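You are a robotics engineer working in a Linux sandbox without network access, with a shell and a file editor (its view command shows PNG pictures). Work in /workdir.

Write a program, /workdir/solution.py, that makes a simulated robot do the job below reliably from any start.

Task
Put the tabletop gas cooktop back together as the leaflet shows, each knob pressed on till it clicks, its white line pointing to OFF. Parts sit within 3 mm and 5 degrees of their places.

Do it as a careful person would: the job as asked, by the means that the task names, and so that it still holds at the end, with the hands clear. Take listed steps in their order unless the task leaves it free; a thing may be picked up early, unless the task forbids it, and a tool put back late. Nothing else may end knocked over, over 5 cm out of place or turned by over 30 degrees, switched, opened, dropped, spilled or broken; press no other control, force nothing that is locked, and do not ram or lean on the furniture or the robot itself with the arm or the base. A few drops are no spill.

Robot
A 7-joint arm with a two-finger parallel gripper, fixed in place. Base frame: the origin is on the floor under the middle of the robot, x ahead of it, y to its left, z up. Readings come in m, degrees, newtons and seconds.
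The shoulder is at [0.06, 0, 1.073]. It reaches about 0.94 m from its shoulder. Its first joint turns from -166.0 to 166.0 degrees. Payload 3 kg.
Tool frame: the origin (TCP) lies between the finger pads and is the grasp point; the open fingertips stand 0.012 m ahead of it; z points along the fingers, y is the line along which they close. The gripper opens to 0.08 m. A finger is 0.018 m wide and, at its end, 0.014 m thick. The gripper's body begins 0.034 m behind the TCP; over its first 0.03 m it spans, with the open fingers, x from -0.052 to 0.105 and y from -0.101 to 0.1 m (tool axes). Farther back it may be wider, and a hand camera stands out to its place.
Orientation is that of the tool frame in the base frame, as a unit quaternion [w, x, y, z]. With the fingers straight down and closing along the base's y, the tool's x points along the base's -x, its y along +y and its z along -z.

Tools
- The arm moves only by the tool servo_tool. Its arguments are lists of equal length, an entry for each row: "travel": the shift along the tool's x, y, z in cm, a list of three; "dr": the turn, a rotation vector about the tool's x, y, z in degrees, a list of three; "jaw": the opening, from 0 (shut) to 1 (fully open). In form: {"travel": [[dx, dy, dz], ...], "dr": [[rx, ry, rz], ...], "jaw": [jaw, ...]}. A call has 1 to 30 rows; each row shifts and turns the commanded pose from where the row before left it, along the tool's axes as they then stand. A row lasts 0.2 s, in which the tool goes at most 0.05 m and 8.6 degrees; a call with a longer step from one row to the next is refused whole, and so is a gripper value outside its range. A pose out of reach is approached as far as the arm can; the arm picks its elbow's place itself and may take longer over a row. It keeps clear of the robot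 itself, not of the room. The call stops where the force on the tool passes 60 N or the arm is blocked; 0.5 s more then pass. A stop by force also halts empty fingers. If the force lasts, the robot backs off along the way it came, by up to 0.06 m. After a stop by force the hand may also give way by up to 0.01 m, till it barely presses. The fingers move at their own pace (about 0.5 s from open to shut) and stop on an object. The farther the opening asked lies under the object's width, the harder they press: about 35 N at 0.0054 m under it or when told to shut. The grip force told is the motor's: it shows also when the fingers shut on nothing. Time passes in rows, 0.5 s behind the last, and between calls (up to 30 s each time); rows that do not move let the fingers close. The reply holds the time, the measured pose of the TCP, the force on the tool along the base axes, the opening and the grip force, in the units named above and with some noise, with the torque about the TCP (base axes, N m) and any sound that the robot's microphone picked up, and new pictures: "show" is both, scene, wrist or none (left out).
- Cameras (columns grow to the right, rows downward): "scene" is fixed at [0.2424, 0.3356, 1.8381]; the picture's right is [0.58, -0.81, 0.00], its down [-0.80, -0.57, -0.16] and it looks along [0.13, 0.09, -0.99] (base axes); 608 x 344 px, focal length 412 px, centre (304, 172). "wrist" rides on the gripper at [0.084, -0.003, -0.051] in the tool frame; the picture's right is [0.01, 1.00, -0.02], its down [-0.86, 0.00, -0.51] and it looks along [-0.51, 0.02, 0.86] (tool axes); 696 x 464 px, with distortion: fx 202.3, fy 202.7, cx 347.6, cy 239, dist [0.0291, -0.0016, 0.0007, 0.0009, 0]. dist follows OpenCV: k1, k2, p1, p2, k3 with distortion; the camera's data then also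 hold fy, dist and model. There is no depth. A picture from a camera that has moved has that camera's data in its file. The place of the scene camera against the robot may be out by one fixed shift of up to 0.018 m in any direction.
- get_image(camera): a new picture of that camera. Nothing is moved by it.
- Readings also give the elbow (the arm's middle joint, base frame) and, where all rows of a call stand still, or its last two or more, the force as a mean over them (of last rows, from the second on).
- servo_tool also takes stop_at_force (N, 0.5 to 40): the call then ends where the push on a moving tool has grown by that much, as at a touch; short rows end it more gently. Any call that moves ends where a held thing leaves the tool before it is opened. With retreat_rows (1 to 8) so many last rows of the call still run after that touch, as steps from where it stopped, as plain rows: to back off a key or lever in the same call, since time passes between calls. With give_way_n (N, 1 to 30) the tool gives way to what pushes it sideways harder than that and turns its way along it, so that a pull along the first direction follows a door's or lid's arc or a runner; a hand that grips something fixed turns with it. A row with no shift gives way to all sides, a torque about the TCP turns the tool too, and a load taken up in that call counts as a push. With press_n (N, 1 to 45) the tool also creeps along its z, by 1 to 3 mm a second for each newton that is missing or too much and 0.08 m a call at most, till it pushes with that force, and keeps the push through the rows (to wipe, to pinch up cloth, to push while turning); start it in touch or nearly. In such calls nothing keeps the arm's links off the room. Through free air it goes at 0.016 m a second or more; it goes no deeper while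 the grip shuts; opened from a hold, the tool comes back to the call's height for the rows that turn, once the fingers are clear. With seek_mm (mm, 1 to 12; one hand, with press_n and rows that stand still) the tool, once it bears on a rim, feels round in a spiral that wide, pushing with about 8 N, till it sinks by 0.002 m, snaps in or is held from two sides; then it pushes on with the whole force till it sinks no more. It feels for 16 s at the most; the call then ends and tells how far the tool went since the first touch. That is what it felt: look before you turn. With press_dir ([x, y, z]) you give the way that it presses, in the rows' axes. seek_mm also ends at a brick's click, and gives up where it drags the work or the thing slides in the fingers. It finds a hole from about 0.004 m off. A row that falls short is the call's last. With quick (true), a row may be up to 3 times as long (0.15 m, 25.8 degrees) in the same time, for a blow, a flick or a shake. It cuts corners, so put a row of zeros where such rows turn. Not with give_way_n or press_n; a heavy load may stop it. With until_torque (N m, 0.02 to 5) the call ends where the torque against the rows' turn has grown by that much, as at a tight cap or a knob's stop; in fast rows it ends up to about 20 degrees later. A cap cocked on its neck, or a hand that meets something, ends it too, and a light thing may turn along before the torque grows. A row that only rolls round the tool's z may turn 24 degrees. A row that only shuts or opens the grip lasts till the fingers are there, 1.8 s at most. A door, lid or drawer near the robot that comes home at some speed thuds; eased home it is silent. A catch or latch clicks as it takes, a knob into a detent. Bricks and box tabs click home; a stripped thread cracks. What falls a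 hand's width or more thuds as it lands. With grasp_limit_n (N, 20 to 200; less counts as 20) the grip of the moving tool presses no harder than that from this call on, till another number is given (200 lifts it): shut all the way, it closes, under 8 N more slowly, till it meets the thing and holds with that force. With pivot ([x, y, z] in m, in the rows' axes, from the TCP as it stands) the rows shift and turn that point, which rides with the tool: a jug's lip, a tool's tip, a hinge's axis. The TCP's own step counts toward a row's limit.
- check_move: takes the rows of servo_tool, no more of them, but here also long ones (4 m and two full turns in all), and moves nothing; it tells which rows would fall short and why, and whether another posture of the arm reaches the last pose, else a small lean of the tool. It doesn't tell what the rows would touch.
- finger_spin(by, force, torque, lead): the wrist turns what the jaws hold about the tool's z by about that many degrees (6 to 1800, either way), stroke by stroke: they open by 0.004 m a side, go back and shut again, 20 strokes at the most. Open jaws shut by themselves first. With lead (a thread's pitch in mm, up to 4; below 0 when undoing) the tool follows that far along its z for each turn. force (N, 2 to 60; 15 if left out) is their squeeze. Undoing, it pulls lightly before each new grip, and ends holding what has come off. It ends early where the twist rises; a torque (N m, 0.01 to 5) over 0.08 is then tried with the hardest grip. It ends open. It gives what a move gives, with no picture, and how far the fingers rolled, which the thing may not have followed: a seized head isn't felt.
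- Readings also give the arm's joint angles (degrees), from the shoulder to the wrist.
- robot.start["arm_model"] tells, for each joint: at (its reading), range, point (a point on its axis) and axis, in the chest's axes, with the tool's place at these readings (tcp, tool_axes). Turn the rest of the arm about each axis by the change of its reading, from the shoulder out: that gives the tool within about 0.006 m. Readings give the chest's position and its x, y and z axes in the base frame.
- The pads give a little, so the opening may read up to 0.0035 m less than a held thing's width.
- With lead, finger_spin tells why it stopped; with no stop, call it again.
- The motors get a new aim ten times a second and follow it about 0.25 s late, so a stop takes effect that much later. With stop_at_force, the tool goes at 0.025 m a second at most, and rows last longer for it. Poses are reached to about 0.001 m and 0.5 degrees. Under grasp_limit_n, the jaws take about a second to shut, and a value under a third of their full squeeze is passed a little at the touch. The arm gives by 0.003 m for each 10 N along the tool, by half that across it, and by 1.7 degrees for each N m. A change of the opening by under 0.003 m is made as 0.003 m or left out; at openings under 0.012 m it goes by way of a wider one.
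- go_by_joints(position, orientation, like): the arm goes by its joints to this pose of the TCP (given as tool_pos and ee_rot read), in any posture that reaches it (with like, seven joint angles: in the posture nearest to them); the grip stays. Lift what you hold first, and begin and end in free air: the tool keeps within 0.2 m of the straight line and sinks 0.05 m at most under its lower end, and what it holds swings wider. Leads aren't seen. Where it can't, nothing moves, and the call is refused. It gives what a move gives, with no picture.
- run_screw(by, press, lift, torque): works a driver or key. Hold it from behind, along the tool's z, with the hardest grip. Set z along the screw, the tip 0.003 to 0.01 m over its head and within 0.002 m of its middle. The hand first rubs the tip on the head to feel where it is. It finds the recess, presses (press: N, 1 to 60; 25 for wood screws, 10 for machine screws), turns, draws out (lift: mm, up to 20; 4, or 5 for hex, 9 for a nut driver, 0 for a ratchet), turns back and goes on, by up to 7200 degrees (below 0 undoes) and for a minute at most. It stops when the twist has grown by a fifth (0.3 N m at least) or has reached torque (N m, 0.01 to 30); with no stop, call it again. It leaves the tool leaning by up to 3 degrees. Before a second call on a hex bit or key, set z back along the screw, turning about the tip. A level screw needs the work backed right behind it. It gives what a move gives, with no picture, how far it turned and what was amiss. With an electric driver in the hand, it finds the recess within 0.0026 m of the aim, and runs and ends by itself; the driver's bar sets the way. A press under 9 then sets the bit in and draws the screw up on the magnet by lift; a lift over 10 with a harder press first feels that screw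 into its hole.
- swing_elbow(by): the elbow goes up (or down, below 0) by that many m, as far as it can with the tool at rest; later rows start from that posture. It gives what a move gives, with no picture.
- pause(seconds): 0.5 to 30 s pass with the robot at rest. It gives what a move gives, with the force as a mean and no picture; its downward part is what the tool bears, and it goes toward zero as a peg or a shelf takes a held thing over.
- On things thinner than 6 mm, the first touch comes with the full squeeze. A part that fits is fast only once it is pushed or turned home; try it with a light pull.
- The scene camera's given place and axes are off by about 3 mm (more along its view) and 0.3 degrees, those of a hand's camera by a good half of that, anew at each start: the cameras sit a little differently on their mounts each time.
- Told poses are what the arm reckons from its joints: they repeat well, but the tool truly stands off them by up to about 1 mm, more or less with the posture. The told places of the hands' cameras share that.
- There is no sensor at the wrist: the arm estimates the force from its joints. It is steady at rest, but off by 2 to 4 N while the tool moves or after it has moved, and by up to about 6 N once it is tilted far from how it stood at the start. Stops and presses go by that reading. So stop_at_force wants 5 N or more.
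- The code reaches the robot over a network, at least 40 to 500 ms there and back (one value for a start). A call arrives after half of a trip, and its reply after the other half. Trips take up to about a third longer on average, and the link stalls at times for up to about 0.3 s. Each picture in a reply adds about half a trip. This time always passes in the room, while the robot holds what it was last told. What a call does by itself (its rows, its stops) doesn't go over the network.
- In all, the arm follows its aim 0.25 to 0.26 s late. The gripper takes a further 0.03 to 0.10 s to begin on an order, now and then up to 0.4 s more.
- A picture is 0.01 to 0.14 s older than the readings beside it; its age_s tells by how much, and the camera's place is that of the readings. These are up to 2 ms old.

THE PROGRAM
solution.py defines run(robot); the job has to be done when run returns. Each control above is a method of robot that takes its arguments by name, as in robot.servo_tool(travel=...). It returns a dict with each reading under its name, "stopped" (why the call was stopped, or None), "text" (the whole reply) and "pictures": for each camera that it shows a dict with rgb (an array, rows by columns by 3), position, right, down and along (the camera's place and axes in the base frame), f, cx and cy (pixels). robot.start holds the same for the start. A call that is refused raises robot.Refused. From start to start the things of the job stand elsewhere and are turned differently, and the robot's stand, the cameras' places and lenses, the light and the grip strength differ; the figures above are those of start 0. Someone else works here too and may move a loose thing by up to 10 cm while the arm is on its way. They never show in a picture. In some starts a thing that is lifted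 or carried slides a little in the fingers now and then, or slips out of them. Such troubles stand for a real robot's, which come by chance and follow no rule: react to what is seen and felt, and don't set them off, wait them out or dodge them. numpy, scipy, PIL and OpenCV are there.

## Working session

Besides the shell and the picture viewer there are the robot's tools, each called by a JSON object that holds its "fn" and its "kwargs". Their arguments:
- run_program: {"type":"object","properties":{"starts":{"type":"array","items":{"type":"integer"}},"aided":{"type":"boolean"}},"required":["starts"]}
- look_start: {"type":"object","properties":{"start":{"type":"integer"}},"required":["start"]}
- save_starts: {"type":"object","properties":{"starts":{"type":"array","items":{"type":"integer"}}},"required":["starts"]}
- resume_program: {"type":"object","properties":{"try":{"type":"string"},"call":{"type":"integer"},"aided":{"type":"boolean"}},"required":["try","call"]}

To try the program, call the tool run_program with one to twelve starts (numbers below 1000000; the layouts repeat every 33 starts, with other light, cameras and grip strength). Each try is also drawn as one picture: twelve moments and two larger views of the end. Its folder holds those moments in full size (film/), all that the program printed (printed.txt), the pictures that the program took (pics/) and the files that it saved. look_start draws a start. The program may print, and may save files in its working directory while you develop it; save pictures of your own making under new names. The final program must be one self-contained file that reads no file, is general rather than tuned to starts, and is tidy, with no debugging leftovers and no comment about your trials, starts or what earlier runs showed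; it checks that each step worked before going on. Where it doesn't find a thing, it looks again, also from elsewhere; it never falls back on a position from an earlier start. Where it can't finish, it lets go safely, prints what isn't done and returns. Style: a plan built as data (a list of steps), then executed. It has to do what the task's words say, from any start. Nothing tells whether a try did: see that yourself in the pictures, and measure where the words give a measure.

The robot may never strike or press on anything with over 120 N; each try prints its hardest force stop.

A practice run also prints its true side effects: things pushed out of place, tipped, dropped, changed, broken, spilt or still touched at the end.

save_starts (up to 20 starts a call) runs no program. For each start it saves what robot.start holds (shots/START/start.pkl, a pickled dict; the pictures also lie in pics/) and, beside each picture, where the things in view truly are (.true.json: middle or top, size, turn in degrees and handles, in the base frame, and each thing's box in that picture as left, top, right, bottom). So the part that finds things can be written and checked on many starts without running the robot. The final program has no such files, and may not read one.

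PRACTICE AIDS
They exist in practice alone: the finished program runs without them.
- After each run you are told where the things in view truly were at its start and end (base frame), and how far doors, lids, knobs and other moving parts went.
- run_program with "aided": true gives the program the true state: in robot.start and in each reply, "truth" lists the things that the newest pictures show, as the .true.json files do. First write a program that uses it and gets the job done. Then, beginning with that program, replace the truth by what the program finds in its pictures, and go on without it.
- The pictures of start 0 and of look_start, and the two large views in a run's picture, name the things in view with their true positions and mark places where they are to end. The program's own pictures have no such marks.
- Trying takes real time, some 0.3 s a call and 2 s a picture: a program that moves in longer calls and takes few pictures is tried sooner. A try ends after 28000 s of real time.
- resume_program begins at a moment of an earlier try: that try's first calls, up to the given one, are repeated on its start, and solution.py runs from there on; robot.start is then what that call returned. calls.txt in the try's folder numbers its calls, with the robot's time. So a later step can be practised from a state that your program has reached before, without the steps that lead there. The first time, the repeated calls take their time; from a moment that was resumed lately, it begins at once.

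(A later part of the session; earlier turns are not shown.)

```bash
        poses = [self.pose] + self.path(self.pose, goal, stride)
        return self.servo([inverse(a) @ b for a, b in zip(poses, poses[1:])], **options)

    def go(self, goal, stride=40.0, **options):
        """Moves through free air to a pose."""
        stopped = self.move(goal, stride, **options)
        if stopped or gap(self.pose, goal) > 5:
            raise Trouble(f"the arm didn't get to its aim ({stopped or 'it fell short'})")

    def set_opening(self, opening):
        self.opening = min(opening, OPEN)
        self.servo([np.eye(4)])

EOF
cat > e_job.py <<'EOF'

# ---------------------------------------------------------------------------- grasps

@dataclass
class Grasp:
    tool: np.ndarray        # the tool in the part's frame
    width: float            # of the part between the fingers
    cost: float
    fits: bool = True       # whether the part can be fitted in this grasp, or only set down

    @property
    def opening(self):
        return min(self.width + 13, OPEN)


def grasps(shape):
    """Ways to take an upright part."""
    found = []

    def add(place, tips, heading, width, cost=0.0, fitting_pitch=45):
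        """Grasps that close at a place, with the fingers' lowest corners at the height `tips`."""
        for pitch in (0, 10, -10, 20, -20, 30, -30, 40, -40, 48, -48):
            angle = np.radians(pitch)
            tcp = place + UP * (tips + 12 * np.cos(angle) + 9 * abs(np.sin(angle)))
            tcp = tcp - direction(heading) * 3 * np.sin(angle)
            found.append(Grasp(hand_frame(tcp, heading, pitch), width, cost + (pitch / 20) ** 2 + abs(pitch) / 20,
                               abs(pitch) <= fitting_pitch))

    middle = np.zeros(3)
    if shape.kind == "bowl":
        for angle, side in itertools.product(range(0, 360, 15), (90, -90)):
            add(direction(angle) * (shape.radius - 1.5), 5.5, angle + side, 3, fitting_pitch=30)
    elif shape.kind in ("head", "cap"):
        for heading in range(0, 360, 15):
            add(middle, 6.5, heading, 2 * shape.radius, fitting_pitch=20)
    elif shape.kind == "support":
        for angle, back in itertools.product((45, 135, 225, 315), (180, 0)):
            add(direction(angle) * (0.7 * shape.radius - 15), 40, angle + back, 7)
            add(direction(angle) * (shape.radius - 10), 38, angle + back, 7, cost=3)
    else:
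        for heading in (90, 270):
            add(middle, 12.5, heading, 13, fitting_pitch=10)
            for end in (-10, 10):
                add(direction(90) * end, 12.5, heading, 13, cost=3, fitting_pitch=-1)
            add(middle, 10, heading - 90, 32, cost=1, fitting_pitch=-1)
        for heading in range(0, 360, 15):
            add(middle, 1.5, heading, 34, cost=3, fitting_pitch=-1)
    return found


# ---------------------------------------------------------------------------- the plan

@dataclass
class Step:
    name: str
    shape: Shape
    seat: tuple             # of the part's foot, in the cooktop's frame
    entry: float            # the height over the seat at which the part begins to engage
    on: Shape = FITTINGS    # what it has to be centred on
    clicks: bool = False


PLAN = [
    Step("large drip bowl", LARGE_BOWL, (*LARGE_BURNER, 0), 16),
    Step("small drip bowl", SMALL_BOWL, (*SMALL_BURNER, 0), 16),
    Step("large burner head", LARGE_HEAD, (*LARGE_BURNER, 7.8), 8),
    Step("small burner head", SMALL_HEAD, (*SMALL_BURNER, 7.8), 8),
    Step("large burner cap", LARGE_CAP, (*LARGE_BURNER, 22), 6, on=LARGE_HEAD),
    Step("small burner cap", SMALL_CAP, (*SMALL_BURNER, 22), 6, on=SMALL_HEAD),
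    Step("large pan support", LARGE_SUPPORT, (*LARGE_BURNER, 0), 18, on=LARGE_BOWL),
    Step("small pan support", SMALL_SUPPORT, (*SMALL_BURNER, 0), 18, on=SMALL_BOWL),
    Step("left knob", KNOB, (*LEFT_STEM, 2), 13, clicks=True),
    Step("right knob", KNOB, (*RIGHT_STEM, 2), 13, clicks=True),
]
ATTEMPTS = 8
SEEN = 0.6                  # the agreement from which a fit is believed


# ---------------------------------------------------------------------------- the job

class Job:
    def __init__(self, robot):
        self.arm = Arm(robot)
        self.cooktop = None
        self.parts = []
        self.held = None        # the part in the fingers
        self.in_hand = None     # and its pose in the tool frame

    # ------------------------------------------------------------------ what is where

    def bodies(self, *without):
        return [(FITTINGS, self.cooktop)] + [(p.shape, p.pose) for p in self.parts
                                             if p not in without and p is not self.held]

    def relief(self, *without):
        return Relief(self.cooktop, self.bodies(*without))

    def wanted(self, shape):
        """How many parts of a shape aren't accounted for."""
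        return sum(s.shape is shape for s in PLAN) - sum(p.shape is shape for p in self.parts)

    def spot(self, view, centre, half):
        """Adds the missing parts that a view shows around a centre."""
        relief, others = self.relief(), self.bodies()
        found = [part_at(shape, place, [view], relief, others)
                 for shape in dict.fromkeys(s.shape for s in PLAN) if self.wanted(shape)
                 for place in part_spots(shape, view, self.cooktop, centre, half, 4)]
        return [part for part in found if part.score > 0.45]

    def adopt(self, found):
        for part in sorted(found, key=lambda p: -p.score):
            taken = any(gap(part.pose, p.pose) < 0.6 * min(part.shape.radius, p.shape.radius) + 8
                        for p in self.parts if not p.fitted)
            if self.wanted(part.shape) and not taken:
                self.parts.append(part)

    # ------------------------------------------------------------------ getting about

    def swept(self):
        """The points of the hand and its load, in the tool frame."""
        points = hand_points(max(self.arm.width, self.arm.opening))
        if self.held:
            points = np.vstack([points, apply(self.in_hand, self.held.shape.cloud[::3])])
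        return points

    def travel(self, goal, **options):
        """Goes up as far as needed, across and down to a pose."""
        start, points, relief = self.arm.pose, self.swept(), self.relief()
        middle = self.cooktop @ frame((0, -170, 0))
        front = [frame(middle[:3, 3] - p[:3, 3]) @ p for p in (start, goal)]
        routes = []
        for penalty, stops in ((0, []), (40, front[:1]), (40, front[1:]), (60, front)):
            corners = [shifted(p, UP * (self.cooktop[2, 3] - p[2, 3])) for p in [start, *stops, goal]]
            poses = corners[:1] + [p for a, b in zip(corners, corners[1:]) for p in self.arm.path(a, b, 10)]
            cloud = np.array([apply(p, points) for p in poses])
            rise = max(14 - relief.headroom(cloud, 8), self.cooktop[2, 3] + 15 - cloud[..., 2].min())
            level = self.cooktop[2, 3] + rise
            corners = [shifted(p, UP * rise) for p in corners]
            corners[0][2, 3], corners[-1][2, 3] = max(level, start[2, 3]), max(level, goal[2, 3])
            if all(self.arm.slack(shifted(p, UP * rise)) > 1 for p in poses):
                routes.append((max(level, min(start[2, 3], goal[2, 3])) + penalty, corners))
                if level <= max(start[2, 3], goal[2, 3]) + 40:
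                    break
        if not routes:
            raise Trouble("no clear way leads to the aim")
        for corner in min(routes, key=lambda r: r[0])[1]:
            if gap(corner, self.arm.pose) > 1 or np.linalg.norm(rotation_vector(inverse(corner) @ self.arm.pose)) > 1:
                self.arm.go(corner, 30 if self.held else 45)
        if gap(goal, self.arm.pose) > 1:
            self.arm.go(goal, 15, **options)

    def viewpoint(self, target, heading, elevation, distance, pitch=0.0):
        eye = target + distance * (UP * np.sin(np.radians(elevation))
                                   - direction(heading) * np.cos(np.radians(elevation)))
        pose = hand_frame((0, 0, 0), heading, pitch)
        return shifted(pose, eye - apply(pose, self.arm.camera[:3, 3]))

    def look_at(self, target, turn=0.0, distance=190.0):
        """A view of a place, from as near and as steep as the arm can manage."""
        relief, points = self.relief(), hand_points(OPEN)
        self.arm.opening = OPEN
        for farther, swing, (elevation, pitch) in itertools.product(
                (1, 1.25, 1.6, 2), (turn, turn / 2), ((65, 0), (52, 0), (45, 10), (38, 20))):
            pose = self.viewpoint(target, self.arm.azimuth(target) + swing, elevation, distance * farther, pitch)
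            if self.arm.reaches(pose, 12) and relief.headroom(apply(pose, points), 8) > 15:
                self.travel(pose)
                return self.arm.look()
        raise Trouble("the camera can't be brought to the place")

    # ------------------------------------------------------------------ finding things

    def find_cooktop(self):
        """Looks for the cooktop with the scene camera, then round about with the hand's."""
        arm = self.arm
        scene = View(arm.robot.get_image(camera="scene")["pictures"]["scene"])
        score, pose = find_cooktop(scene, arm.shoulder + (300, 0, 0))
        azimuths = [arm.azimuth(pose[:3, 3])] if score > 0.4 else []
        for azimuth in azimuths + [0, 45, 90, 20, -25, -70]:
            arm.go(shifted(arm.pose, UP * max(0.0, arm.shoulder[2] + 40 - arm.pose[2, 3])))
            arm.go(hand_frame(arm.shoulder + direction(azimuth) * 490 + UP * 40, azimuth), 45)
            view = arm.look()
            score, pose = find_cooktop(view, arm.shoulder + direction(azimuth) * 650)
            if score > 0.55:
                self.cooktop = pose
                return
        raise Trouble("the cooktop isn't to be seen")

    def calibrate(self):
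        """Measures the cooktop from all round, and with it how the camera truly sits on the hand."""
        target, back = apply(self.cooktop, (0, -25, 0)), bearing(self.cooktop[:, 1])
        views = []
        for turn, elevation, distance, pitch in ((0, 42, 230, 22), (-70, 68, 220, 0), (70, 68, 220, 0),
                                                 (165, 92, 200, -28)):
            pose = self.viewpoint(target, back + turn, elevation, distance, pitch)
            while self.arm.slack(pose) < 15:
                pose = shifted(pose, -direction(back) * 10)
            self.travel(pose)
            views.append(self.arm.look())
        steps = np.arange(-12, 13, 1.5)
        start = best_starts(FITTINGS, [self.cooktop @ frame((0, 0, z)) for z in (-6, 0, 6)],
                            grid(steps, steps, [0]), views[1], 1.5)[0]
        pose = fit([FITTINGS, HOUSING], start, views, LEVEL, reaches=(7, 6, 5, 4, 3, 2),
                   camera_spread=(2, 2, 3, 0.2, 0.2, 0.2))
        pose = fit([FITTINGS], pose, views, LEVEL, reaches=(2, 2, 1.5, 1.5),
                   camera_spread=(2, 2, 3, 0.2, 0.2, 0.2))
        if agreement(FITTINGS, pose, views) < 0.5:
            raise Trouble("the cooktop looks different from near")
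        self.cooktop, self.arm.correction = pose, inverse(views[0].told) @ views[0].camera

    def survey(self):
        """Looks over the worktop for all loose parts."""
        self.arm.opening, found = OPEN, []
        back, views = bearing(self.cooktop[:, 1]), []
        for x in sorted((-330, 0, 330), key=lambda x: x * apply(inverse(self.cooktop), self.arm.pose[:3, 3])[0] * -1):
            pose = hand_frame(apply(self.cooktop, (x, -100, 230)), back)
            while self.arm.slack(pose) < 15:
                pose = shifted(pose, -direction(back) * 10)
            self.travel(pose)
            views.append((self.arm.look(), apply(self.cooktop, (x * 1.15, -20, 0))))
        self.parts = [p for p in self.parts if p.fitted]
        for view, centre in views:
            found += self.spot(view, centre, (210, 250))
        self.adopt(found)

    def refresh(self, view):
        """Checks the loose parts that a view should show, and looks nearby for those that have gone."""
        for part in [p for p in self.parts if not p.fitted and p is not self.held]:
            others = self.bodies(part)
            if gap(part.pose, view.camera) > 330 or trace(part.shape, part.pose, view, others).share < 0.7:
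                continue
            again = refine(part.shape, part.pose, [view], self.relief(part), others)
            if again.score > SEEN - 0.15:
                continue
            self.parts.remove(part)
            self.adopt(self.spot(view, part.pose[:3, 3], (130, 130)))

    def measure(self, part, views):
        """Updates a loose part's pose from views of it, and tells whether they bear it out."""
        relief, others = self.relief(part), self.bodies(part)
        best = refine(part.shape, part.pose, views, relief, others)
        place = apply(part.pose, part.shape.middle)
        for tilted in (False, True):
            if best.score < 0.8:
                best = max(best, part_at(part.shape, place, views, relief, others, tilted), key=lambda p: p.score)
        if best.score > SEEN:
            if not part.shape.period:
                best.pose = best.pose @ frame(yaw=bearing((inverse(best.pose) @ part.pose)[:, 0]))
            part.pose, part.score = best.pose, best.score
        return best.score > SEEN

    def locate(self, step):
        """A loose part for a step, seen from near, and the views of it."""
        def nearest():
            return min((p for p in self.parts if p.shape is step.shape and not p.fitted),
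                       key=lambda p: gap(p.pose, self.cooktop @ frame(step.seat)), default=None)

        if not nearest():
            self.survey()
        for _ in range(3):
            part = nearest()
            if not part:
                break
            views = [self.look_at(part.pose[:3, 3], distance=150 + part.shape.radius)]
            if self.measure(part, views):
                if lean(part.pose) > 3:
                    views.append(self.look_at(part.pose[:3, 3], 60, 150 + part.shape.radius))
                    if not self.measure(part, views):
                        continue
                return part, views
            self.parts.remove(part)
            self.adopt(self.spot(views[0], part.pose[:3, 3], (130, 130)))
        raise Trouble("it isn't where it was seen")

    # ------------------------------------------------------------------ choosing a grasp

    def strain(self, tool, points, relief):
        """What speaks against a pose of the hand; infinite where it can't be taken."""
        if not self.arm.reaches(tool):
            return np.inf
        room = relief.room(apply(tool, points))
        return ({8: 0, 5: 0.7, 3: 3, 1: 10, 0: np.inf}[room] + abs(self.arm.twist(tool)) / 120
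                + (max(0.0, 25 - self.arm.slack(tool)) / 10) ** 2)

    def seats(self, step):
        """The poses in which a step's part is in its place."""
        return [self.cooktop @ frame(step.seat, yaw) for yaw in range(0, 360, step.shape.period or 15)]

    def rests(self, part):
        """Poses at a free place on the board, near the arm, where a part can be set down."""
        relief, reach = self.relief(part), part.shape.radius + 22
        disc = grid(np.arange(-reach, reach, 5), np.arange(-reach, reach, 5), [BOARD_LEVEL + 1])
        disc = disc[np.hypot(disc[:, 0], disc[:, 1]) < reach]
        spots = grid(np.arange(-400, 401, 20), np.arange(-180, 100, 10), [0])
        spots = spots[(np.abs(spots[:, :2] - BOARD_MIDDLE) < BOARD - part.shape.radius - 5).all(1)]
        free = [apply(self.cooktop, s + UP * BOARD_LEVEL) for s in spots
                if relief.headroom(apply(self.cooktop, disc + s)) > 0]
        free.sort(key=lambda s: np.linalg.norm(s - self.arm.shoulder) + 0.3 * np.linalg.norm(s - part.pose[:3, 3]))
        back = bearing(self.cooktop[:, 0])
        return [frame(s, back + yaw) for s in free[:12:4] for yaw in range(0, 360, 30)]

    def best_goal(self, goals, in_hand, opening, relief, enough=0.0):
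        """The easiest of a part's goal poses for the way it is held, and its strain."""
        points, best = hand_points(opening), (np.inf, None)
        tools = [(goal, goal @ inverse(in_hand)) for goal in goals]
        for goal, tool in sorted(tools, key=lambda g: abs(self.arm.twist(g[1]))):
            if abs(self.arm.twist(tool)) / 120 < best[0]:
                best = min(best, (self.strain(tool, points, relief), goal), key=lambda b: b[0])
        return best

    def under(self, step):
        return [p for p in self.parts if p.fitted and p.shape is step.on]

    def choose_grasp(self, step, part):
        """The easiest grasp in which the part can be fitted or, failing that, set down nearer."""
        here, there = self.relief(part), self.relief(part, *self.under(step))
        hands, options = {}, []
        for grasp in grasps(part.shape):
            tool = part.pose @ grasp.tool
            if self.arm.reaches(tool):
                points = hands.setdefault(grasp.opening, None)
                if points is None:
                    points = hands[grasp.opening] = hand_points(grasp.opening)
                cost = grasp.cost + self.strain(tool, points, here)
                if cost < np.inf and not part.shape.holds(apply(grasp.tool, points)).any():
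                    options.append((cost, grasp))
        best, seats, rests = (np.inf, None, False), self.seats(step), None
        for cost, grasp in sorted(options, key=lambda o: o[0]):
            if grasp.fits and cost < best[0]:
                strain = self.best_goal(seats, inverse(grasp.tool), grasp.opening, there)[0]
                best = min(best, (cost + strain, grasp, True), key=lambda b: b[0])
        for cost, grasp in sorted(options, key=lambda o: o[0]):
            if cost + 8 < best[0]:
                rests = rests or self.rests(part)
                strain = self.best_goal(rests, inverse(grasp.tool), grasp.opening, here)[0]
                best = min(best, (cost + 8 + strain, grasp, False), key=lambda b: b[0])
        if best[1] is None:
            raise Trouble("the hand can't get at it")
        return best[1:]

    # ------------------------------------------------------------------ picking up

    def pick(self, part, grasp, views):
        arm, planned = self.arm, part.pose
        tool = part.pose @ grasp.tool
        self.travel(shifted(tool, UP * max(45.0, self.cooktop[2, 3] + 30 - tool[2, 3])))
        view = arm.look()
        if not self.measure(part, views + [view]) or gap(part.pose, planned) > 6:
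            raise Trouble("it has been moved")
        self.refresh(view)
        tool = part.pose @ grasp.tool
        if not self.relief(part).room(apply(tool, hand_points(grasp.opening))):
            raise Trouble("something has come in the way")
        arm.opening = grasp.opening
        arm.go(shifted(tool, UP * 28), 15)
        if arm.move(tool, 4, stop_at_force=10) or gap(arm.pose, tool) > 3:
            raise Trouble("the fingers met something on the way down")
        arm.set_opening(0)
        self.held, self.in_hand = part, inverse(arm.pose) @ part.pose
        if abs(arm.width - grasp.width + 1.5) > 4:
            self.release(grasp.opening)
            raise Trouble("the fingers didn't close on it")
        arm.go(shifted(arm.pose, UP * 25), 8)
        self.check_hold()

    def check_hold(self):
        """Measures how the part sits in the fingers now, and gives the view."""
        view, shape, others = self.arm.look(), self.held.shape, self.bodies()
        tool = view.tool
        expected = tool @ self.in_hand

        def fitted(start, spread):
            pose = fit([shape], start, [view], spread, others, tool[:3, :3], tool[:3, 3], expected)
            return agreement(shape, pose, [view], others), pose

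        score, pose = fitted(expected, (6, 1, 6, 4, 10, 4))
        if score < 0.75:
            turns = [turned(expected, tool[:3, 1] * a, tool[:3, 3]) for a in range(-42, 43, 6)]
            shifts = grid(np.arange(-14, 15, 1.5), [0], np.arange(-8, 15, 1.5)) @ tool[:3, :3].T
            for start in best_starts(shape, turns, shifts, view, 1.5, others):
                score, pose = max((score, pose), fitted(start, (10, 1, 10, 4, 25, 4)), key=lambda f: f[0])
        if score < SEEN - 0.1:
            raise Trouble("it isn't seen in the fingers")
        self.in_hand = inverse(tool) @ pose
        return view

    # ------------------------------------------------------------------ putting down

    def release(self, opening):
        part, self.held = self.held, None
        part.pose = self.arm.pose @ self.in_hand
        self.arm.set_opening(opening)
        self.arm.go(shifted(self.arm.pose, UP * 30), 10)

    def set_down(self):
        """Puts the held part on a free place of the board."""
        opening = self.arm.width + 14
        goal = self.best_goal(self.rests(self.held), self.in_hand, opening, self.relief())[1]
        if goal is None:
            raise Trouble("there is no room to set it down")
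        self.travel(shifted(goal, UP * 25) @ inverse(self.in_hand))
        self.check_hold()
        self.arm.go(shifted(goal, UP * 8) @ inverse(self.in_hand), 10)
        self.arm.move(shifted(goal, -UP * 2) @ inverse(self.in_hand), 2, stop_at_force=7)
        self.release(opening)

    def aim(self, step, goal, view):
        """The goal, moved to where a view shows the thing that the part has to be centred on."""
        under = self.under(step)
        base = under[0].pose if under else self.cooktop
        others = self.bodies(*under)[0 if under else 1:] + [(self.held.shape, view.tool @ self.in_hand)]
        seen = fit([step.on], base, [view], (1, 1, 0.3, 0.01, 0.01, 0.05), others, reaches=(3, 2, 1.5))
        centre = seen[:3, 3] if under else apply(seen, step.seat)
        return shifted(goal, (centre - goal[:3, 3]) * (1, 1, 0))

    def place(self, step):
        """Brings the held part over its seat, lowers it in and lets go."""
        arm, opening = self.arm, self.arm.width + 14
        goal = self.best_goal(self.seats(step), self.in_hand, opening, self.relief(*self.under(step)))[1]
        if goal is None:
            raise Trouble("it can't be fitted as it is held")
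        self.travel(shifted(goal, UP * (step.entry + 22)) @ inverse(self.in_hand), stop_at_force=12)
        self.check_hold()
        for _ in range(4):
            arm.go(shifted(goal, UP * (step.entry + 5)) @ inverse(self.in_hand), 8)
            goal = self.aim(step, goal, self.check_hold())
            if np.linalg.norm((arm.pose @ self.in_hand - goal)[:2, 3]) < 1.5:
                break
        arm.go(shifted(goal, UP * (step.entry + 2)) @ inverse(self.in_hand), 4)
        arm.move(shifted(goal, -UP * 2) @ inverse(self.in_hand), 2, stop_at_force=8)
        if step.clicks:
            self.press_home(goal)
        elif (arm.pose @ self.in_hand - goal)[2, 3] > 3:
            arm.go(shifted(arm.pose, UP * 15), 8)
            raise Trouble("it didn't sink into its seat")
        self.release(opening)

    def press_home(self, goal):
        arm = self.arm
        arm.servo([np.eye(4)] * 10, press_n=45, press_dir=(-arm.pose[2, :3]).tolist())
        print(arm.reading["text"])

    def confirm(self, step, part):
        """Looks whether a part that was let go sits in its place."""
        view = self.look_at(apply(self.cooktop, step.seat), distance=140 + part.shape.radius)
        others = self.bodies(part)
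        seat = min(self.seats(step), key=lambda s: np.linalg.norm(rotation_vector(inverse(s) @ part.pose)))
        pose = fit([part.shape], seat, [view], (3, 3, 3, 4, 4, 5), others)
        part.pose, part.score = pose, agreement(part.shape, pose, [view], others)
        error = inverse(seat) @ pose
        print(step.name, part.score, error[:3, 3], rotation_vector(error))
        part.fitted = True

    def install(self, step):
        for _ in range(ATTEMPTS):
            try:
                if not self.held:
                    part, views = self.locate(step)
                    grasp, fits = self.choose_grasp(step, part)
                    self.pick(part, grasp, views)
                    if not fits:
                        self.set_down()
                        continue
                self.place(step)
                self.confirm(step, part)
                return
            except Trouble as trouble:
                print(f"{step.name}: {trouble}")
                raise
        raise Trouble("too many attempts")


def run(robot):
    job = Job(robot)
    job.find_cooktop()
    job.calibrate()
    job.survey()
    for step in PLAN:
        job.install(step)
EOF
python3 - <<'EOF'
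s=open('a_geometry.py').read()
s=s.replace('''        self.extent = float(np.linalg.norm(points - self.middle, axis=1).max())
''','''        self.extent = float(np.linalg.norm(points - self.middle, axis=1).max())
        cells = grid(*[np.arange(a + 0.5, b, 1.9) for a, b in zip(points.min(0), points.max(0))])
        self.cloud = np.vstack([points, cells[self.holds(cells)]])
''')
open('a_geometry.py','w').write(s)
EOF
cat > ../dev/harness.py <<'EOF'


# ======================= development harness =======================
import pickle as _pk, time as _tm, traceback as _tb
np.set_printoptions(precision=1, suppress=True, linewidth=170)
class _Rec:
    def __init__(s, robot):
        s.r=robot; s.start=robot.start; s.Refused=robot.Refused; s.log=[]; s.truth=robot.start.get('truth'); s.t=0
    def __getattr__(s, name):
        def call(**kw):
            out=getattr(s.r,name)(**kw); s.log.append((name,kw,out))
            if out.get('truth'): s.truth=out['truth']
            s.t=out.get('t',s.t)
            extra=[l for l in out['text'].split('\n') if l.split(':')[0] not in ('t','tool_pos','ee_rot','contact_force','ft_torque','width','finger_force','joint angles','elbow','chest position','chest axes','taken') and not l.startswith('joints allow')]
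            if extra: print(f'      [{len(s.log)}]',name,{k:v for k,v in kw.items() if k not in('travel','dr','jaw')},extra,out.get('contact_force'))
            return out
        return call
def _name(shape):
    return 'cooktop knob' if shape is KNOB else next(s.name for s in PLAN if s.shape is shape)
def _err(shape,pose):
    T=[t for t in (_R.truth or []) if t['name']==_name(shape)]
    if not T: return ''
    c=apply(pose,shape.middle); t=min(T,key=lambda t:np.linalg.norm(np.array(t['centre'])*1000-c))
    per=shape.period or 1e-9
    return f"ERR {c-np.array(t['centre'])*1000} tilt {lean(pose):.1f}/{t['tilt']}"+(f" dyaw {(bearing(pose[:,0])-t['yaw']+per/2)%per-per/2:.1f}" if shape.period else '')
def _loc(job,pose):
    l=inverse(job.cooktop)@pose; return f"at {l[:3,3]} yaw {bearing(l[:,0]):.0f} lean {lean(l):.1f}"
def _wrap(name,after):
    f=getattr(Job,name,None)
    if f is None: return
    def g(self,*a,**k):
        t=_tm.process_time(); before=None if self.in_hand is None else self.in_hand.copy()
        out=f(self,*a,**k)
        print(f'  [{len(_R.log)} t={_R.t:.0f} cpu={_tm.process_time()-t:.1f}] {name}',after(self,a,out,before)); return out
    setattr(Job,name,g)
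def _hold(j,a,o,b):
    d=j.in_hand@inverse(b)
    return f"w={j.arm.width:.1f} score {agreement(j.held.shape,o.tool@j.in_hand,[o],j.bodies()):.2f} d={j.in_hand[:3,3]-b[:3,3]} r={rotation_vector(d)} {_err(j.held.shape,o.tool@j.in_hand)}"
_wrap('find_cooktop',lambda j,a,o,b:f"{j.cooktop[:3,3]} {bearing(j.cooktop[:,0]):.2f}")
_wrap('calibrate',lambda j,a,o,b:f"{j.cooktop[:3,3]} {bearing(j.cooktop[:,0]):.2f} cam {j.arm.correction[:3,3]} {rotation_vector(j.arm.correction)*10}/10deg")
_wrap('survey',lambda j,a,o,b:''.join(f"\n      {_name(p.shape)} {p.score:.2f} {_loc(j,p.pose)} {_err(p.shape,p.pose)}" for p in j.parts if not p.fitted))
_wrap('measure',lambda j,a,o,b:f"{_name(a[0].shape)} {o} {a[0].score:.2f} {_loc(j,a[0].pose)} {_err(a[0].shape,a[0].pose)}")
_wrap('choose_grasp',lambda j,a,o,b:f"w={o[0].width:.0f} cost {o[0].cost:.1f} fits={o[1]} at {o[0].tool[:3,3]} twist {j.arm.twist(a[1].pose@o[0].tool):.0f} tilt {lean(a[1].pose@o[0].tool@FINGERS_DOWN):.0f} slack {j.arm.slack(a[1].pose@o[0].tool):.0f}")
_wrap('check_hold',_hold)
_wrap('aim',lambda j,a,o,b:f"goal {(inverse(j.cooktop)@o)[:2,3]-a[0].seat[:2]} off {(j.arm.pose@j.in_hand-o)[:3,3]} twist {j.arm.twist(j.arm.pose):.0f}")
_rel=Job.release
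def _release(self,*a,**k):
    print(f'  [{len(_R.log)}] release',_loc(self,self.arm.pose@self.in_hand),'F',self.arm.reading['contact_force']); return _rel(self,*a,**k)
Job.release=_release
_run=run
def run(robot):
    global _R
    _R=_Rec(robot)
    try: _run(_R)
    except Exception: print(_tb.format_exc())
    finally:
        if not getattr(robot,'replay',0): _pk.dump((robot.start,_R.log),open('log.pkl','wb'))
        print('cpu',_tm.process_time(),'calls',len(_R.log))
EOF
cat > ../build.sh <<'EOF'
#!/bin/bash
cd /workdir; cat src/[a-e]_*.py > dev/sol.py
if [ "$1" = final ]; then cp dev/sol.py solution.py; else cat dev/sol.py dev/harness.py > solution.py; fi
cat dev/sol.py dev/harness.py > dev/solh.py
EOF
chmod +x ../build.sh; ../build.sh; cd ../dev; time python3 -c "
from sol import *
print([len(s.shape.cloud) for s in PLAN],[len(s.shape.edges) for s in PLAN],len(hand_points(40)),len(FITTINGS.cloud))
import pickle
class R: start=pickle.load(open('../shots/8/start.pkl','rb'))
a=Arm(R); print(a.span,a.wrist_length,a.wrist_offset,a.shoulder,a.camera.round(2),a.twist(a.pose),R.start['joint angles'])
"
```

```text
[9803, 7730, 3279, 2184, 5229, 2886, 9922, 8786, 2729, 2729] [760, 637, 377, 250, 397, 287, 1336, 1277, 438, 438] 2476 6241
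719.3354847902506 206.98766 88.05322317005437 [6.0000e+01 3.0000e-01 1.0728e+03] [[-2.00e-02 -8.40e-01 -5.50e-01  9.14e+01]
 [ 1.00e+00 -2.00e-02 -0.00e+00 -3.40e+00]
 [-1.00e-02 -5.50e-01  8.40e-01 -4.97e+01]
 [ 0.00e+00  0.00e+00  0.00e+00  1.00e+00]] -37.61588240379152 [36.0, -8.5, 1.6, 125.5, 0.3, 63.0, 37.4]
real	0m1.387s
user	0m0.837s
sys	0m0.189s
```

{"fn": "run_program", "kwargs": {"starts": [3], "aided": true}}

```text
start 3: the program ran to its end; ended at 334 s after 248 calls; force stops 1, the hardest at 60 N; side effects: none; picture: runs/006_start3/film.png
truly, at the start (base frame, m): large drip bowl middle [0.089, 0.601, 0.751], turned -40.0 degrees; large burner head middle [0.348, 0.341, 0.752], turned -52.0 degrees; large burner cap middle [0.168, 0.465, 0.75], turned -36.0 degrees; large pan support middle [0.195, 0.743, 0.768], turned -40.0 degrees; small drip bowl middle [0.616, 0.217, 0.751], turned -142.0 degrees; small burner head middle [0.264, 0.403, 0.752], turned 36.0 degrees; small burner cap middle [0.406, 0.267, 0.75], turned 58.0 degrees; small pan support middle [0.71, 0.311, 0.768], turned 166.0 degrees; cooktop knob middle [-0.014, 0.697, 0.754], turned -130.0 degrees; cooktop knob middle [0.705, 0.157, 0.755], turned -132.0 degrees; tabletop gas cooktop middle [0.42, 0.505, 0.775], turned -40.0 degrees; cooktop board middle [0.39, 0.47, 0.738], turned -40.0 degrees
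truly, at the end (base frame, m): large drip bowl middle [0.355, 0.591, 0.801], turned -76.0 degrees; large burner head middle [0.356, 0.592, 0.809], turned 43.0 degrees; large burner cap middle [0.356, 0.593, 0.821], turned -30.0 degrees; large pan support middle [0.355, 0.593, 0.818], turned -40.0 degrees; small drip bowl middle [0.526, 0.452, 0.801], turned -108.0 degrees; small burner head middle [0.524, 0.451, 0.809], turned 32.0 degrees; small burner cap middle [0.524, 0.45, 0.821], turned 63.0 degrees; small pan support middle [0.527, 0.453, 0.818], turned 140.0 degrees; cooktop knob middle [0.326, 0.463, 0.808], turned -40.0 degrees; cooktop knob middle [0.395, 0.406, 0.808], turned -39.0 degrees; cooktop board middle [0.39, 0.47, 0.738], turned -40.0 degrees; tabletop gas cooktop middle [0.42, 0.505, 0.775], turned -40.0 degrees; cooktop leaflet middle [0.521, 0.774, 0.867], turned -32.0 degrees
[244] servo_tool {} ['stops so far: 1, the hardest at 60 N'] [-2.8, -0.3, 1.6]
      [245] servo_tool {'stop_at_force': 8} ['stops so far: 1, the hardest at 60 N', "stopped in row 9: the force on the tool changed by as much as was asked; the commanded pose now lies on the row's line, as far along as the tool got"] [-2.6, 0.4, 3.3]
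      [246] servo_tool {'press_n': 45, 'press_dir': [0.04737534200513583, -0.001997490127635216, 0.9988751608700089]} ['mean force: [-7.68, -7.6, 37.86]', 'heard: snap', 'stops so far: 1, the hardest at 60 N'] [-9.3, -9.2, 44.3]
t: 330.7
tool_pos: [0.3962, 0.4064, 0.8175]
ee_rot: [0.027, -0.427, 0.904, 0.013]
contact_force: [-9.3, -9.2, 44.3]
mean force: [-7.68, -7.6, 37.86]
ft_torque: [-0.2, 0.01, 0.04]
width: 0.0125
finger_force: 28.7
joint angles: [34.4, 23.0, 14.3, 133.3, -14.6, 21.7, 10.3]
elbow: [0.2111, 0.1281, 1.3329]
joints allow a turn about the tool's z of: [160.0, -250.0]
chest position: [-0.0005, -0.0008, 1.0729]
chest axes: [[1.0, 0.0, 0.0007], [0.0, 1.0, 0.0008], [-0.0007, -0.0008, 1.0]]
heard: snap
stops so far: 1, the hardest at 60 N
  [246] release at [ 44.8 -86.7   1.2] yaw -0 lean 0.9 F [-9.3, -9.2, 44.3]
      [247] servo_tool {} ['mean force: [-2.83, 0.28, 5.85]', 'stops so far: 1, the hardest at 60 N'] [-2.2, 0.5, 5.8]
      [248] servo_tool {} ['stops so far: 1, the hardest at 60 N'] [-1.9, 0.5, 0.6]
right knob: the arm didn't get to its aim (it fell short)
Traceback (most recent call last):
  File "solution.py", line 1337, in run
    try: _run(_R)
         ~~~~^^^^
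  File "solution.py", line 1283, in run
    job.install(step)
    ~~~~~~~~~~~^^^^^^
  File "solution.py", line 1268, in install
    self.place(step)
    ~~~~~~~~~~^^^^^^
  File "solution.py", line 1240, in place
    self.release(opening)
    ~~~~~~~~~~~~^^^^^^^^^
  File "solution.py", line 1331, in _release
    print(f'  [{len(_R.log)}] release',_loc(self,self.arm.pose@self.in_hand),'F',self.arm.reading['contact_force']); return _rel(self,*a,**k)
                                                                                                                            ~~~~^^^^^^^^^^^^^
  File "solution.py", line 1197, in release
    self.arm.go(shifted(self.arm.pose, UP * 30), 10)
    ~~~~~~~~~~~^^^^^^^^^^^^^^^^^^^^^^^^^^^^^^^^^^^^^
  File "solution.py", line 800, in go
    raise Trouble(f"the arm didn't get to its aim ({stopped or 'it fell short'})")
<run_path>.Trouble: the arm didn't get to its aim (it fell short)

cpu 20.940815251 calls 248
```

```bash
cd /workdir; wc -l src/*.py; grep -v -E "^(t|tool_pos|ee_rot|contact_force|ft_torque|width|finger_force|joint angles|elbow|chest|joints allow|mean force|heard|stops so far)" runs/006_start3/printed.txt | grep -v -E "servo_tool \{\} \['(stops so far[^']*|mean force[^']*)'(, 'stops so far[^']*')?\]" | sed "s/the force on the tool changed by as much as was asked; the commanded pose now lies on the row's line, as far along as the tool got/TOUCH/; s/'stops so far: 1, the hardest at 60 N',* *//" | cut -c1-210 | head -130
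```

```text
  283 src/a_geometry.py
  254 src/b_vision.py
  152 src/c_world.py
  116 src/d_arm.py
  478 src/e_job.py
 1283 total
  [4 t=5 cpu=3.4] find_cooktop [417.  503.3 789. ] -39.68
  [12 t=20 cpu=0.4] calibrate [417.  501.5 793.8] -39.75 cam [-0.6 -0.1 -3.4] [-1.6  0.2 -1.1]/10deg
  [20 t=35 cpu=7.4] survey 
      large burner cap 1.00 at [-168.1 -187.5  -50.8] yaw 40 lean 0.1 ERR [-0.1 -0.1  0.1] tilt 0.1/0
      small burner cap 1.00 at [ 141.1 -187.6  -50.5] yaw 40 lean 0.0 ERR [-0.5 -0.   0.4] tilt 0.0/0
      small pan support 1.00 at [346.8  40.4 -50.7] yaw 116 lean 0.1 ERR [-0.5 -0.2  1. ] tilt 0.1/0 dyaw 0.2
      large pan support 0.99 at [-325.2   43.2  -50.6] yaw 90 lean 0.1 ERR [-0.4 -0.3  1.2] tilt 0.1/0 dyaw 0.3
      cooktop knob 0.97 at [442.4 -80.9 -50.4] yaw -94 lean 0.5 ERR [ 0.4 -0.6  1.4] tilt 0.5/0 dyaw -1.9
      cooktop knob 0.96 at [-452.7 -125.2  -55.4] yaw -90 lean 25.8 ERR [-1.4  1.5 -3.8] tilt 25.8/26 dyaw -0.2
      large burner head 0.86 at [  51.5 -167.1  -50.2] yaw 40 lean 7.6 ERR [ 0.5 -0.5  1.6] tilt 7.6/0
      small burner head 0.86 at [ -54.8 -174.5  -50.1] yaw 40 lean 0.1 ERR [-0.8 -0.6  1.7] tilt 0.1/0
      small drip bowl 0.85 at [335.1 -91.7 -52.7] yaw 40 lean 0.2 ERR [-0.  -0.3 -1. ] tilt 0.2/0
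      large drip bowl 0.79 at [-315.2 -133.6  -52.1] yaw 40 lean 0.2 ERR [ 0.3 -0.6 -0.3] tilt 0.2/0
  [23 t=49 cpu=0.1] measure large drip bowl True 0.92 at [-315.8 -132.6  -51.1] yaw 40 lean 0.9 ERR [0.3 0.6 0.7] tilt 0.9/0
  [23 t=49 cpu=0.3] choose_grasp w=3 cost 0.0 fits=True at [-60.4 -16.2  17.5] twist 12 tilt 1 slack 207
  [25 t=51 cpu=0.1] measure large drip bowl True 0.88 at [-315.4 -133.1  -50.3] yaw 40 lean 0.3 ERR [ 0.4 -0.1  1.5] tilt 0.3/0
  [30 t=57 cpu=0.0] check_hold w=3.9 score 0.93 d=[-1.   0.5 -1. ] r=[-0.1  0.  -0.2] ERR [0.4 0.4 1.8] tilt 0.1/0
  [33 t=61 cpu=0.0] check_hold w=3.6 score 0.83 d=[-0.7  0.2  3.3] r=[-0.5  0.4 -0.3] ERR [-0.  -0.1  1.9] tilt 0.4/0
  [35 t=63 cpu=0.0] check_hold w=3.6 score 0.82 d=[0. 0. 0.] r=[0. 0. 0.] ERR [0.  0.1 1. ] tilt 0.1/0
  [35 t=63 cpu=0.0] aim goal [0.2 0.5] off [ 0.   1.  21.6] twist -3
  [37] release at [-104.6   29.5    0.7] yaw -1 lean 0.2 F [-0.8, -1.1, 4.5]
large drip bowl 0.9114590282718794 [ 0.   0.4 -0.8] [-1.4 -0.4  0. ]
  [46 t=77 cpu=0.1] measure small drip bowl True 0.87 at [335.  -91.8 -51. ] yaw 40 lean 0.1 ERR [-0.2 -0.3  0.7] tilt 0.1/0
  [46 t=77 cpu=0.3] choose_grasp w=3 cost 0.0 fits=True at [ 13.6 -50.7  17.5] twist -1 tilt 0 slack 203
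  [48 t=79 cpu=0.1] measure small drip bowl True 0.85 at [334.8 -91.9 -50.5] yaw 40 lean 0.3 ERR [-0.4 -0.3  1.3] tilt 0.3/0
  [53 t=85 cpu=0.0] check_hold w=3.4 score 0.88 d=[-0.  -1.  -1.5] r=[ 0.2 -0.2 -0.1] ERR [ 0.5 -0.1  1.8] tilt 0.2/0
  [57 t=90 cpu=0.0] check_hold w=3.4 score 0.84 d=[-0.1  0.2  0.3] r=[-0.2  0.3  0.1] ERR [0.2 0.5 1.6] tilt 0.2/0
  [59 t=92 cpu=0.0] check_hold w=3.4 score 0.81 d=[ 0.1 -0.2 -0.3] r=[ 0.3  0.  -0. ] ERR [-0.1  0.2  1.2] tilt 0.3/0
  [59 t=92 cpu=0.0] aim goal [-0.1  0.2] off [ 0.5 -0.4 20.7] twist 11
      [61] servo_tool {'stop_at_force': 8} ["stopped in row 11: TOUCH"] [-1.9, 1.6, 2.7]
  [61] release at [115.3  30.3   0.8] yaw 75 lean 0.0 F [-1.9, 1.6, 2.7]
small drip bowl 0.9327660871805605 [ 1.7  0.2 -0.8] [ 0.4  1.9 -0. ]
  [69 t=104 cpu=0.0] measure large burner head True 0.85 at [  49.9 -167.7  -50.4] yaw 40 lean 0.2 ERR [ 0.1 -0.4  1.4] tilt 0.2/0
  [69 t=104 cpu=0.2] choose_grasp w=57 cost 0.0 fits=True at [ 0.   0.  18.5] twist -5 tilt 0 slack 346
  [71 t=106 cpu=0.1] measure large burner head True 0.85 at [  49.7 -167.7  -49.6] yaw 40 lean 0.4 ERR [-0.  -0.3  2.2] tilt 0.4/0
  [76 t=112 cpu=0.0] check_hold w=57.2 score 0.93 d=[-0.4 -0.1  0.1] r=[ 0.2 -0.1  0. ] ERR [-0.  -0.3  1.3] tilt 0.2/0
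  [79 t=117 cpu=0.0] check_hold w=57.2 score 0.92 d=[-0.1  0.1  0. ] r=[ 0.1 -0.   0. ] ERR [0.3 0.5 2.2] tilt 0.1/0
  [81 t=119 cpu=0.0] check_hold w=57.2 score 0.92 d=[ 0.1  0.  -0. ] r=[-0.  0. -0.] ERR [-0.2 -0.1  1.3] tilt 0.1/0
  [81 t=119 cpu=0.0] aim goal [0.3 0.5] off [-0.9  0.1 12.8] twist 77
  [83] release at [-104.4   31.     7.4] yaw 135 lean 0.6 F [-1.0, 0.2, 2.1]
large burner head 0.8489154459692468 [ 0.2 -0.5 -0.6] [ 0.3  0.2 -0. ]
  [91 t=132 cpu=0.1] measure small burner head True 0.87 at [ -54.8 -173.6  -50.4] yaw 40 lean 0.1 ERR [-0.2  0.1  1.5] tilt 0.1/0
  [91 t=132 cpu=0.2] choose_grasp w=43 cost 0.0 fits=True at [ 0.   0.  18.5] twist -3 tilt 0 slack 341
  [93 t=133 cpu=0.1] measure small burner head True 0.87 at [ -54.4 -173.5  -50.4] yaw 40 lean 0.1 ERR [ 0.2 -0.1  1.5] tilt 0.1/0
  [98 t=140 cpu=0.0] check_hold w=43.4 score 0.92 d=[-0.2 -0.9 -0.5] r=[-0.2 -0.  -0.2] ERR [ 0.5 -0.1  1.3] tilt 0.2/0
  [102 t=145 cpu=0.0] check_hold w=43.4 score 0.98 d=[ 0.1 -0.  -0. ] r=[ 0.   0.1 -0. ] ERR [-0.  -0.3  1.5] tilt 0.2/0
  [104 t=147 cpu=0.0] check_hold w=43.4 score 0.91 d=[-0.1 -0.   0. ] r=[ 0.  -0.1  0. ] ERR [0.4 0.2 1. ] tilt 0.2/0
  [104 t=147 cpu=0.0] aim goal [0.1 0.3] off [ 0.6 -0.  12.8] twist 6
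  [106] release at [114.8  30.5   7.1] yaw 30 lean 0.1 F [-1.0, -0.9, 3.9]
small burner head 0.8331509851780695 [-0.6 -0.7 -0.4] [-0.6  0.5  0. ]
  [112 t=157 cpu=0.0] measure large burner cap True 1.00 at [-168.3 -187.3  -50.1] yaw 40 lean 0.1 ERR [-0.2  0.1  0.8] tilt 0.1/0
  [112 t=157 cpu=0.2] choose_grasp w=58 cost 0.0 fits=True at [ 0.   0.  18.5] twist -17 tilt 0 slack 316
  [114 t=159 cpu=0.1] measure large burner cap True 1.00 at [-168.1 -187.5  -49.4] yaw 40 lean 0.1 ERR [-0.1 -0.1  1.5] tilt 0.1/0
  [119 t=166 cpu=0.0] check_hold w=56.7 score 0.90 d=[-0.1  0.5  0.1] r=[-0.1 -0.4  0. ] ERR [0.5 0.3 1.1] tilt 0.4/0
  [123 t=171 cpu=0.0] check_hold w=56.7 score 0.96 d=[ 0.2  0.1 -0.1] r=[-0.2  0.2 -0. ] ERR [-0.2  0.   1.2] tilt 0.4/1
  [125 t=172 cpu=0.0] check_hold w=56.7 score 0.91 d=[-0.5  0.   0.3] r=[ 0.1 -0.4  0. ] ERR [ 0.5 -0.3  0.4] tilt 0.5/1
  [125 t=172 cpu=0.0] aim goal [0.3 0.4] off [-0.5 -0.1 10.7] twist 2
  [127] release at [-105.1   30.9   21.2] yaw 45 lean 0.1 F [-1.3, 0.0, 1.7]
large burner cap 0.8955240806880633 [ 0.4  0.5 -1.1] [0.  0.1 0. ]
  [134 t=183 cpu=0.0] measure small burner cap True 1.00 at [ 141.2 -187.8  -50. ] yaw 40 lean 0.1 ERR [-0.5 -0.2  0.8] tilt 0.0/0
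  [134 t=183 cpu=0.2] choose_grasp w=44 cost 0.0 fits=True at [ 0.   0.  18.5] twist 7 tilt 0 slack 356
  [136 t=184 cpu=0.1] measure small burner cap True 1.00 at [ 141.1 -187.9  -49.6] yaw 40 lean 0.1 ERR [-0.7 -0.2  1.3] tilt 0.1/0
  [141 t=191 cpu=0.0] check_hold w=42.4 score 0.81 d=[-0.4 -0.6 -0.2] r=[ 0.2 -0.7 -0. ] ERR [-0.2 -0.3  1.4] tilt 0.5/0
  [144 t=195 cpu=0.0] check_hold w=42.4 score 0.85 d=[-1.2  0.1  0.9] r=[-0.5 -0.8 -0. ] ERR [ 0.7  0.3 -0.1] tilt 1.0/1
  [146 t=196 cpu=0.0] check_hold w=42.4 score 0.95 d=[ 0.3  0.1 -0.3] r=[ 0.2  0.4 -0. ] ERR [0.3 0.7 0.8] tilt 0.4/1
  [146 t=196 cpu=0.0] aim goal [ 0.1 -0.6] off [ 0.1  0.4 11.8] twist 6
  [148] release at [115.2  29.   21.4] yaw 45 lean 0.2 F [-0.7, -0.8, 0.9]
small burner cap 0.8941354143624486 [ 0.2  0.5 -3.4] [-3.8  4.5  0. ]
  [155 t=207 cpu=0.1] measure large pan support True 0.98 at [-324.9   43.5  -50. ] yaw 90 lean 0.1 ERR [ 0.  -0.3  1.7] tilt 0.1/0 dyaw 0.2
  [155 t=207 cpu=0.1] choose_grasp w=7 cost 0.0 fits=True at [-25.3 -25.3  52. ] twist 16 tilt 0 slack 83
  [157 t=209 cpu=0.1] measure large pan support True 0.98 at [-325.    43.4  -49.8] yaw 90 lean 0.1 ERR [-0.1 -0.3  1.9] tilt 0.1/0 dyaw 0.2
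  [162 t=215 cpu=0.0] check_hold w=6.8 score 0.92 d=[-0.3 -0.1 -0.3] r=[ 0.1 -0.  -0. ] ERR [ 0.4 -0.2  1.3] tilt 0.2/0 dyaw 0.2
  [166 t=220 cpu=0.1] check_hold w=6.8 score 0.89 d=[-0.2  0.  -0. ] r=[-0.  -0.3  0. ] ERR [ 0.5 -0.   1.9] tilt 0.5/0 dyaw 0.3
  [168 t=222 cpu=0.1] check_hold w=6.8 score 0.81 d=[ 0.1 -0.   0. ] r=[-0.   0.2 -0. ] ERR [ 0.3 -0.1  1.2] tilt 0.2/0 dyaw -0.3
  [168 t=222 cpu=0.0] aim goal [-0.2  0.3] off [-0.4 -0.9 23.5] twist 34
      [170] servo_tool {'stop_at_force': 8} ["stopped in row 12: TOUCH"] [0.1, 0.2, 1.2]
  [170] release at [-105.5   30.7    0.4] yaw 90 lean 0.1 F [0.1, 0.2, 1.2]
large pan support 0.9684462456060461 [0.3 0.7 0.1] [-0.   0.2  0.1]
  [177 t=235 cpu=0.1] measure small pan support True 1.00 at [346.8  40.7 -50.3] yaw 116 lean 0.1 ERR [-0.3  0.1  1.4] tilt 0.1/0 dyaw 0.2
  [177 t=235 cpu=0.1] choose_grasp w=7 cost 0.0 fits=True at [ 20.4 -20.4  52. ] twist 5 tilt 0 slack 54
  [179 t=237 cpu=0.1] measure small pan support True 0.98 at [346.9  40.9 -49.9] yaw 116 lean 0.0 ERR [-0.2  0.1  1.8] tilt 0.0/0 dyaw 0.1
  [184 t=244 cpu=0.0] check_hold w=6.8 score 0.87 d=[ 0.1  0.2 -0.6] r=[-0.  -0.3 -0.1] ERR [0.4 0.1 1.9] tilt 0.4/0 dyaw 0.2
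  [188 t=249 cpu=0.1] check_hold w=6.8 score 0.82 d=[-0.1 -0.  -0. ] r=[-0.  -0.1  0. ] ERR [0.4 0.1 2.1] tilt 0.3/0 dyaw 0.1
  [190 t=250 cpu=0.0] check_hold w=6.8 score 0.80 d=[ 0. -0.  0.] r=[0.1 0.  0. ] ERR [-0.  -0.4  1.8] tilt 0.5/1 dyaw -0.4
  [190 t=250 cpu=0.0] aim goal [0.6 1.3] off [-1.  -1.2 23.5] twist -37
  [192 t=252 cpu=0.0] check_hold w=6.8 score 0.81 d=[ 0. -0.  0.] r=[-0.  0. -0.] ERR [0.1 0.1 1.9] tilt 0.1/0 dyaw 0.1
  [192 t=252 cpu=0.0] aim goal [0.7 1.4] off [ 0.1 -0.5 23.1] twist -37
      [194] servo_tool {'stop_at_force': 8} ["stopped in row 12: TOUCH"] [-1.0, -1.1, 0.4]
  [194] release at [115.7  32.8   1.3] yaw 90 lean 0.1 F [-1.0, -1.1, 0.4]
small pan support 0.9711023424627487 [ 2.2 -0.9 -0. ] [-0.   0.3 -0.3]
  [202 t=267 cpu=0.0] measure cooktop knob True 0.98 at [-450.5 -125.6  -51.7] yaw -91 lean 26.8 ERR [-0.  -0.  -0.2] tilt 26.8/26 dyaw -0.4
  [205 t=271 cpu=0.1] measure cooktop knob True 0.94 at [-450.3 -125.6  -51.2] yaw -90 lean 28.3 ERR [-0.2 -0.1  0.2] tilt 28.3/26 dyaw -0.0
  [205 t=271 cpu=0.1] choose_grasp w=13 cost 0.0 fits=True at [ 0.   0.  24.5] twist 44 tilt 28 slack 16
  [207 t=273 cpu=0.1] measure cooktop knob True 0.88 at [-450.8 -125.4  -51.6] yaw -91 lean 27.3 ERR [-0.3  0.3 -0.1] tilt 27.3/26 dyaw -0.3
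  [212 t=280 cpu=0.0] check_hold w=12.5 score 0.86 d=[ 0.5 -0.3 -1.5] r=[ 0.5 -1.1  0.1] ERR [-0.4  0.4  1.1] tilt 26.1/26 dyaw -0.1
  [215 t=285 cpu=0.0] check_hold w=12.5 score 0.95 d=[-0.3 -0.   0.5] r=[ 0.1  0.7 -0.1] ERR [0.1 0.1 1. ] tilt 0.7/0 dyaw 0.1
  [217 t=286 cpu=0.0] check_hold w=12.5 score 0.84 d=[-0.4 -0.1  0.2] r=[ 0.3  0.  -0.2] ERR [-0.6 -0.1  0.7] tilt 0.2/1 dyaw -0.2
  [217 t=286 cpu=0.0] aim goal [-0.2  0.7] off [-0.8 -1.3 18.1] twist 170
  [219 t=288 cpu=0.0] check_hold w=12.5 score 0.84 d=[-0.1  0.1  0.1] r=[-0.1 -0.1 -0. ] ERR [ 0.2 -1.1  0.8] tilt 0.2/1 dyaw 0.3
  [219 t=288 cpu=0.0] aim goal [-0.1  0.7] off [-0.2 -0.1 17.8] twist 170
      [221] servo_tool {'stop_at_force': 8} ["stopped in row 9: TOUCH"] [-0.9, 0.1, 1.9]
      [222] servo_tool {'press_n': 45, 'press_dir': [-0.006705423333593311, -0.014106786816333795, 0.9998780104910979]} ['mean force: [-7.3, -12.0, 30.35]', 'heard: snap', 'stopped in row 6: the force on the to
stopped in row 6: the force on the tool passed its limit at 60 N (the readings are from after the stop); the commanded pose is now the measured one
  [222] release at [-45.1 -87.2  -0.3] yaw -0 lean 0.6 F [-5.1, -2.1, 5.4]
left knob 0.7160146939644852 [-0.5  1.4 -1.3] [ 0.6  0.2 -0.7]
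  [230 t=307 cpu=0.0] measure cooktop knob True 0.89 at [442.4 -81.1 -50.2] yaw -92 lean 0.2 ERR [ 0.2 -0.8  1.7] tilt 0.2/0 dyaw 0.7
  [230 t=307 cpu=0.2] choose_grasp w=13 cost 0.0 fits=True at [ 0.   0.  24.5] twist -55 tilt 0 slack 134
  [233 t=311 cpu=0.1] measure cooktop knob True 0.94 at [442.5 -80.7 -51.1] yaw -92 lean 0.5 ERR [ 0.7 -0.6  0.8] tilt 0.5/0 dyaw 0.5
      [235] servo_tool {'stop_at_force': 10} [] [-1.1, 1.1, 0.7]
  [238 t=317 cpu=0.0] check_hold w=12.5 score 0.86 d=[ 0.3 -0.  -1.1] r=[-0.  -0.8  0.1] ERR [-0.1 -0.7  1.3] tilt 0.5/0 dyaw 0.4
  [241 t=322 cpu=0.0] check_hold w=12.5 score 0.82 d=[-0.1 -0.   0.1] r=[ 0.1 -0.1  0.3] ERR [-0.1  0.1  1. ] tilt 0.5/0 dyaw -0.3
  [243 t=324 cpu=0.0] check_hold w=12.5 score 0.87 d=[ 1.  -0.  -0.6] r=[0.1 3.5 0. ] ERR [-0.2 -0.4  1.5] tilt 3.5/1 dyaw 0.1
  [243 t=324 cpu=0.0] aim goal [-0.2 -0.2] off [ 0.7 -0.2 18.9] twist 0
      [245] servo_tool {'stop_at_force': 8} ["stopped in row 9: TOUCH"] [-2.6, 0.4, 3.3]
      [246] servo_tool {'press_n': 45, 'press_dir': [0.04737534200513583, -0.001997490127635216, 0.9988751608700089]} ['mean force: [-7.68, -7.6, 37.86]', 'heard: snap', ] [-9.3, -9.2, 44.3]
  [246] release at [ 44.8 -86.7   1.2] yaw -0 lean 0.9 F [-9.3, -9.2, 44.3]
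right knob: the arm didn't get to its aim (it fell short)
Traceback (most recent call last):
  File "solution.py", line 1337, in run
    try: _run(_R)
         ~~~~^^^^
  File "solution.py", line 1283, in run
    job.install(step)
    ~~~~~~~~~~~^^^^^^
  File "solution.py", line 1268, in install
    self.place(step)
    ~~~~~~~~~~^^^^^^
  File "solution.py", line 1240, in place
    self.release(opening)
    ~~~~~~~~~~~~^^^^^^^^^
```

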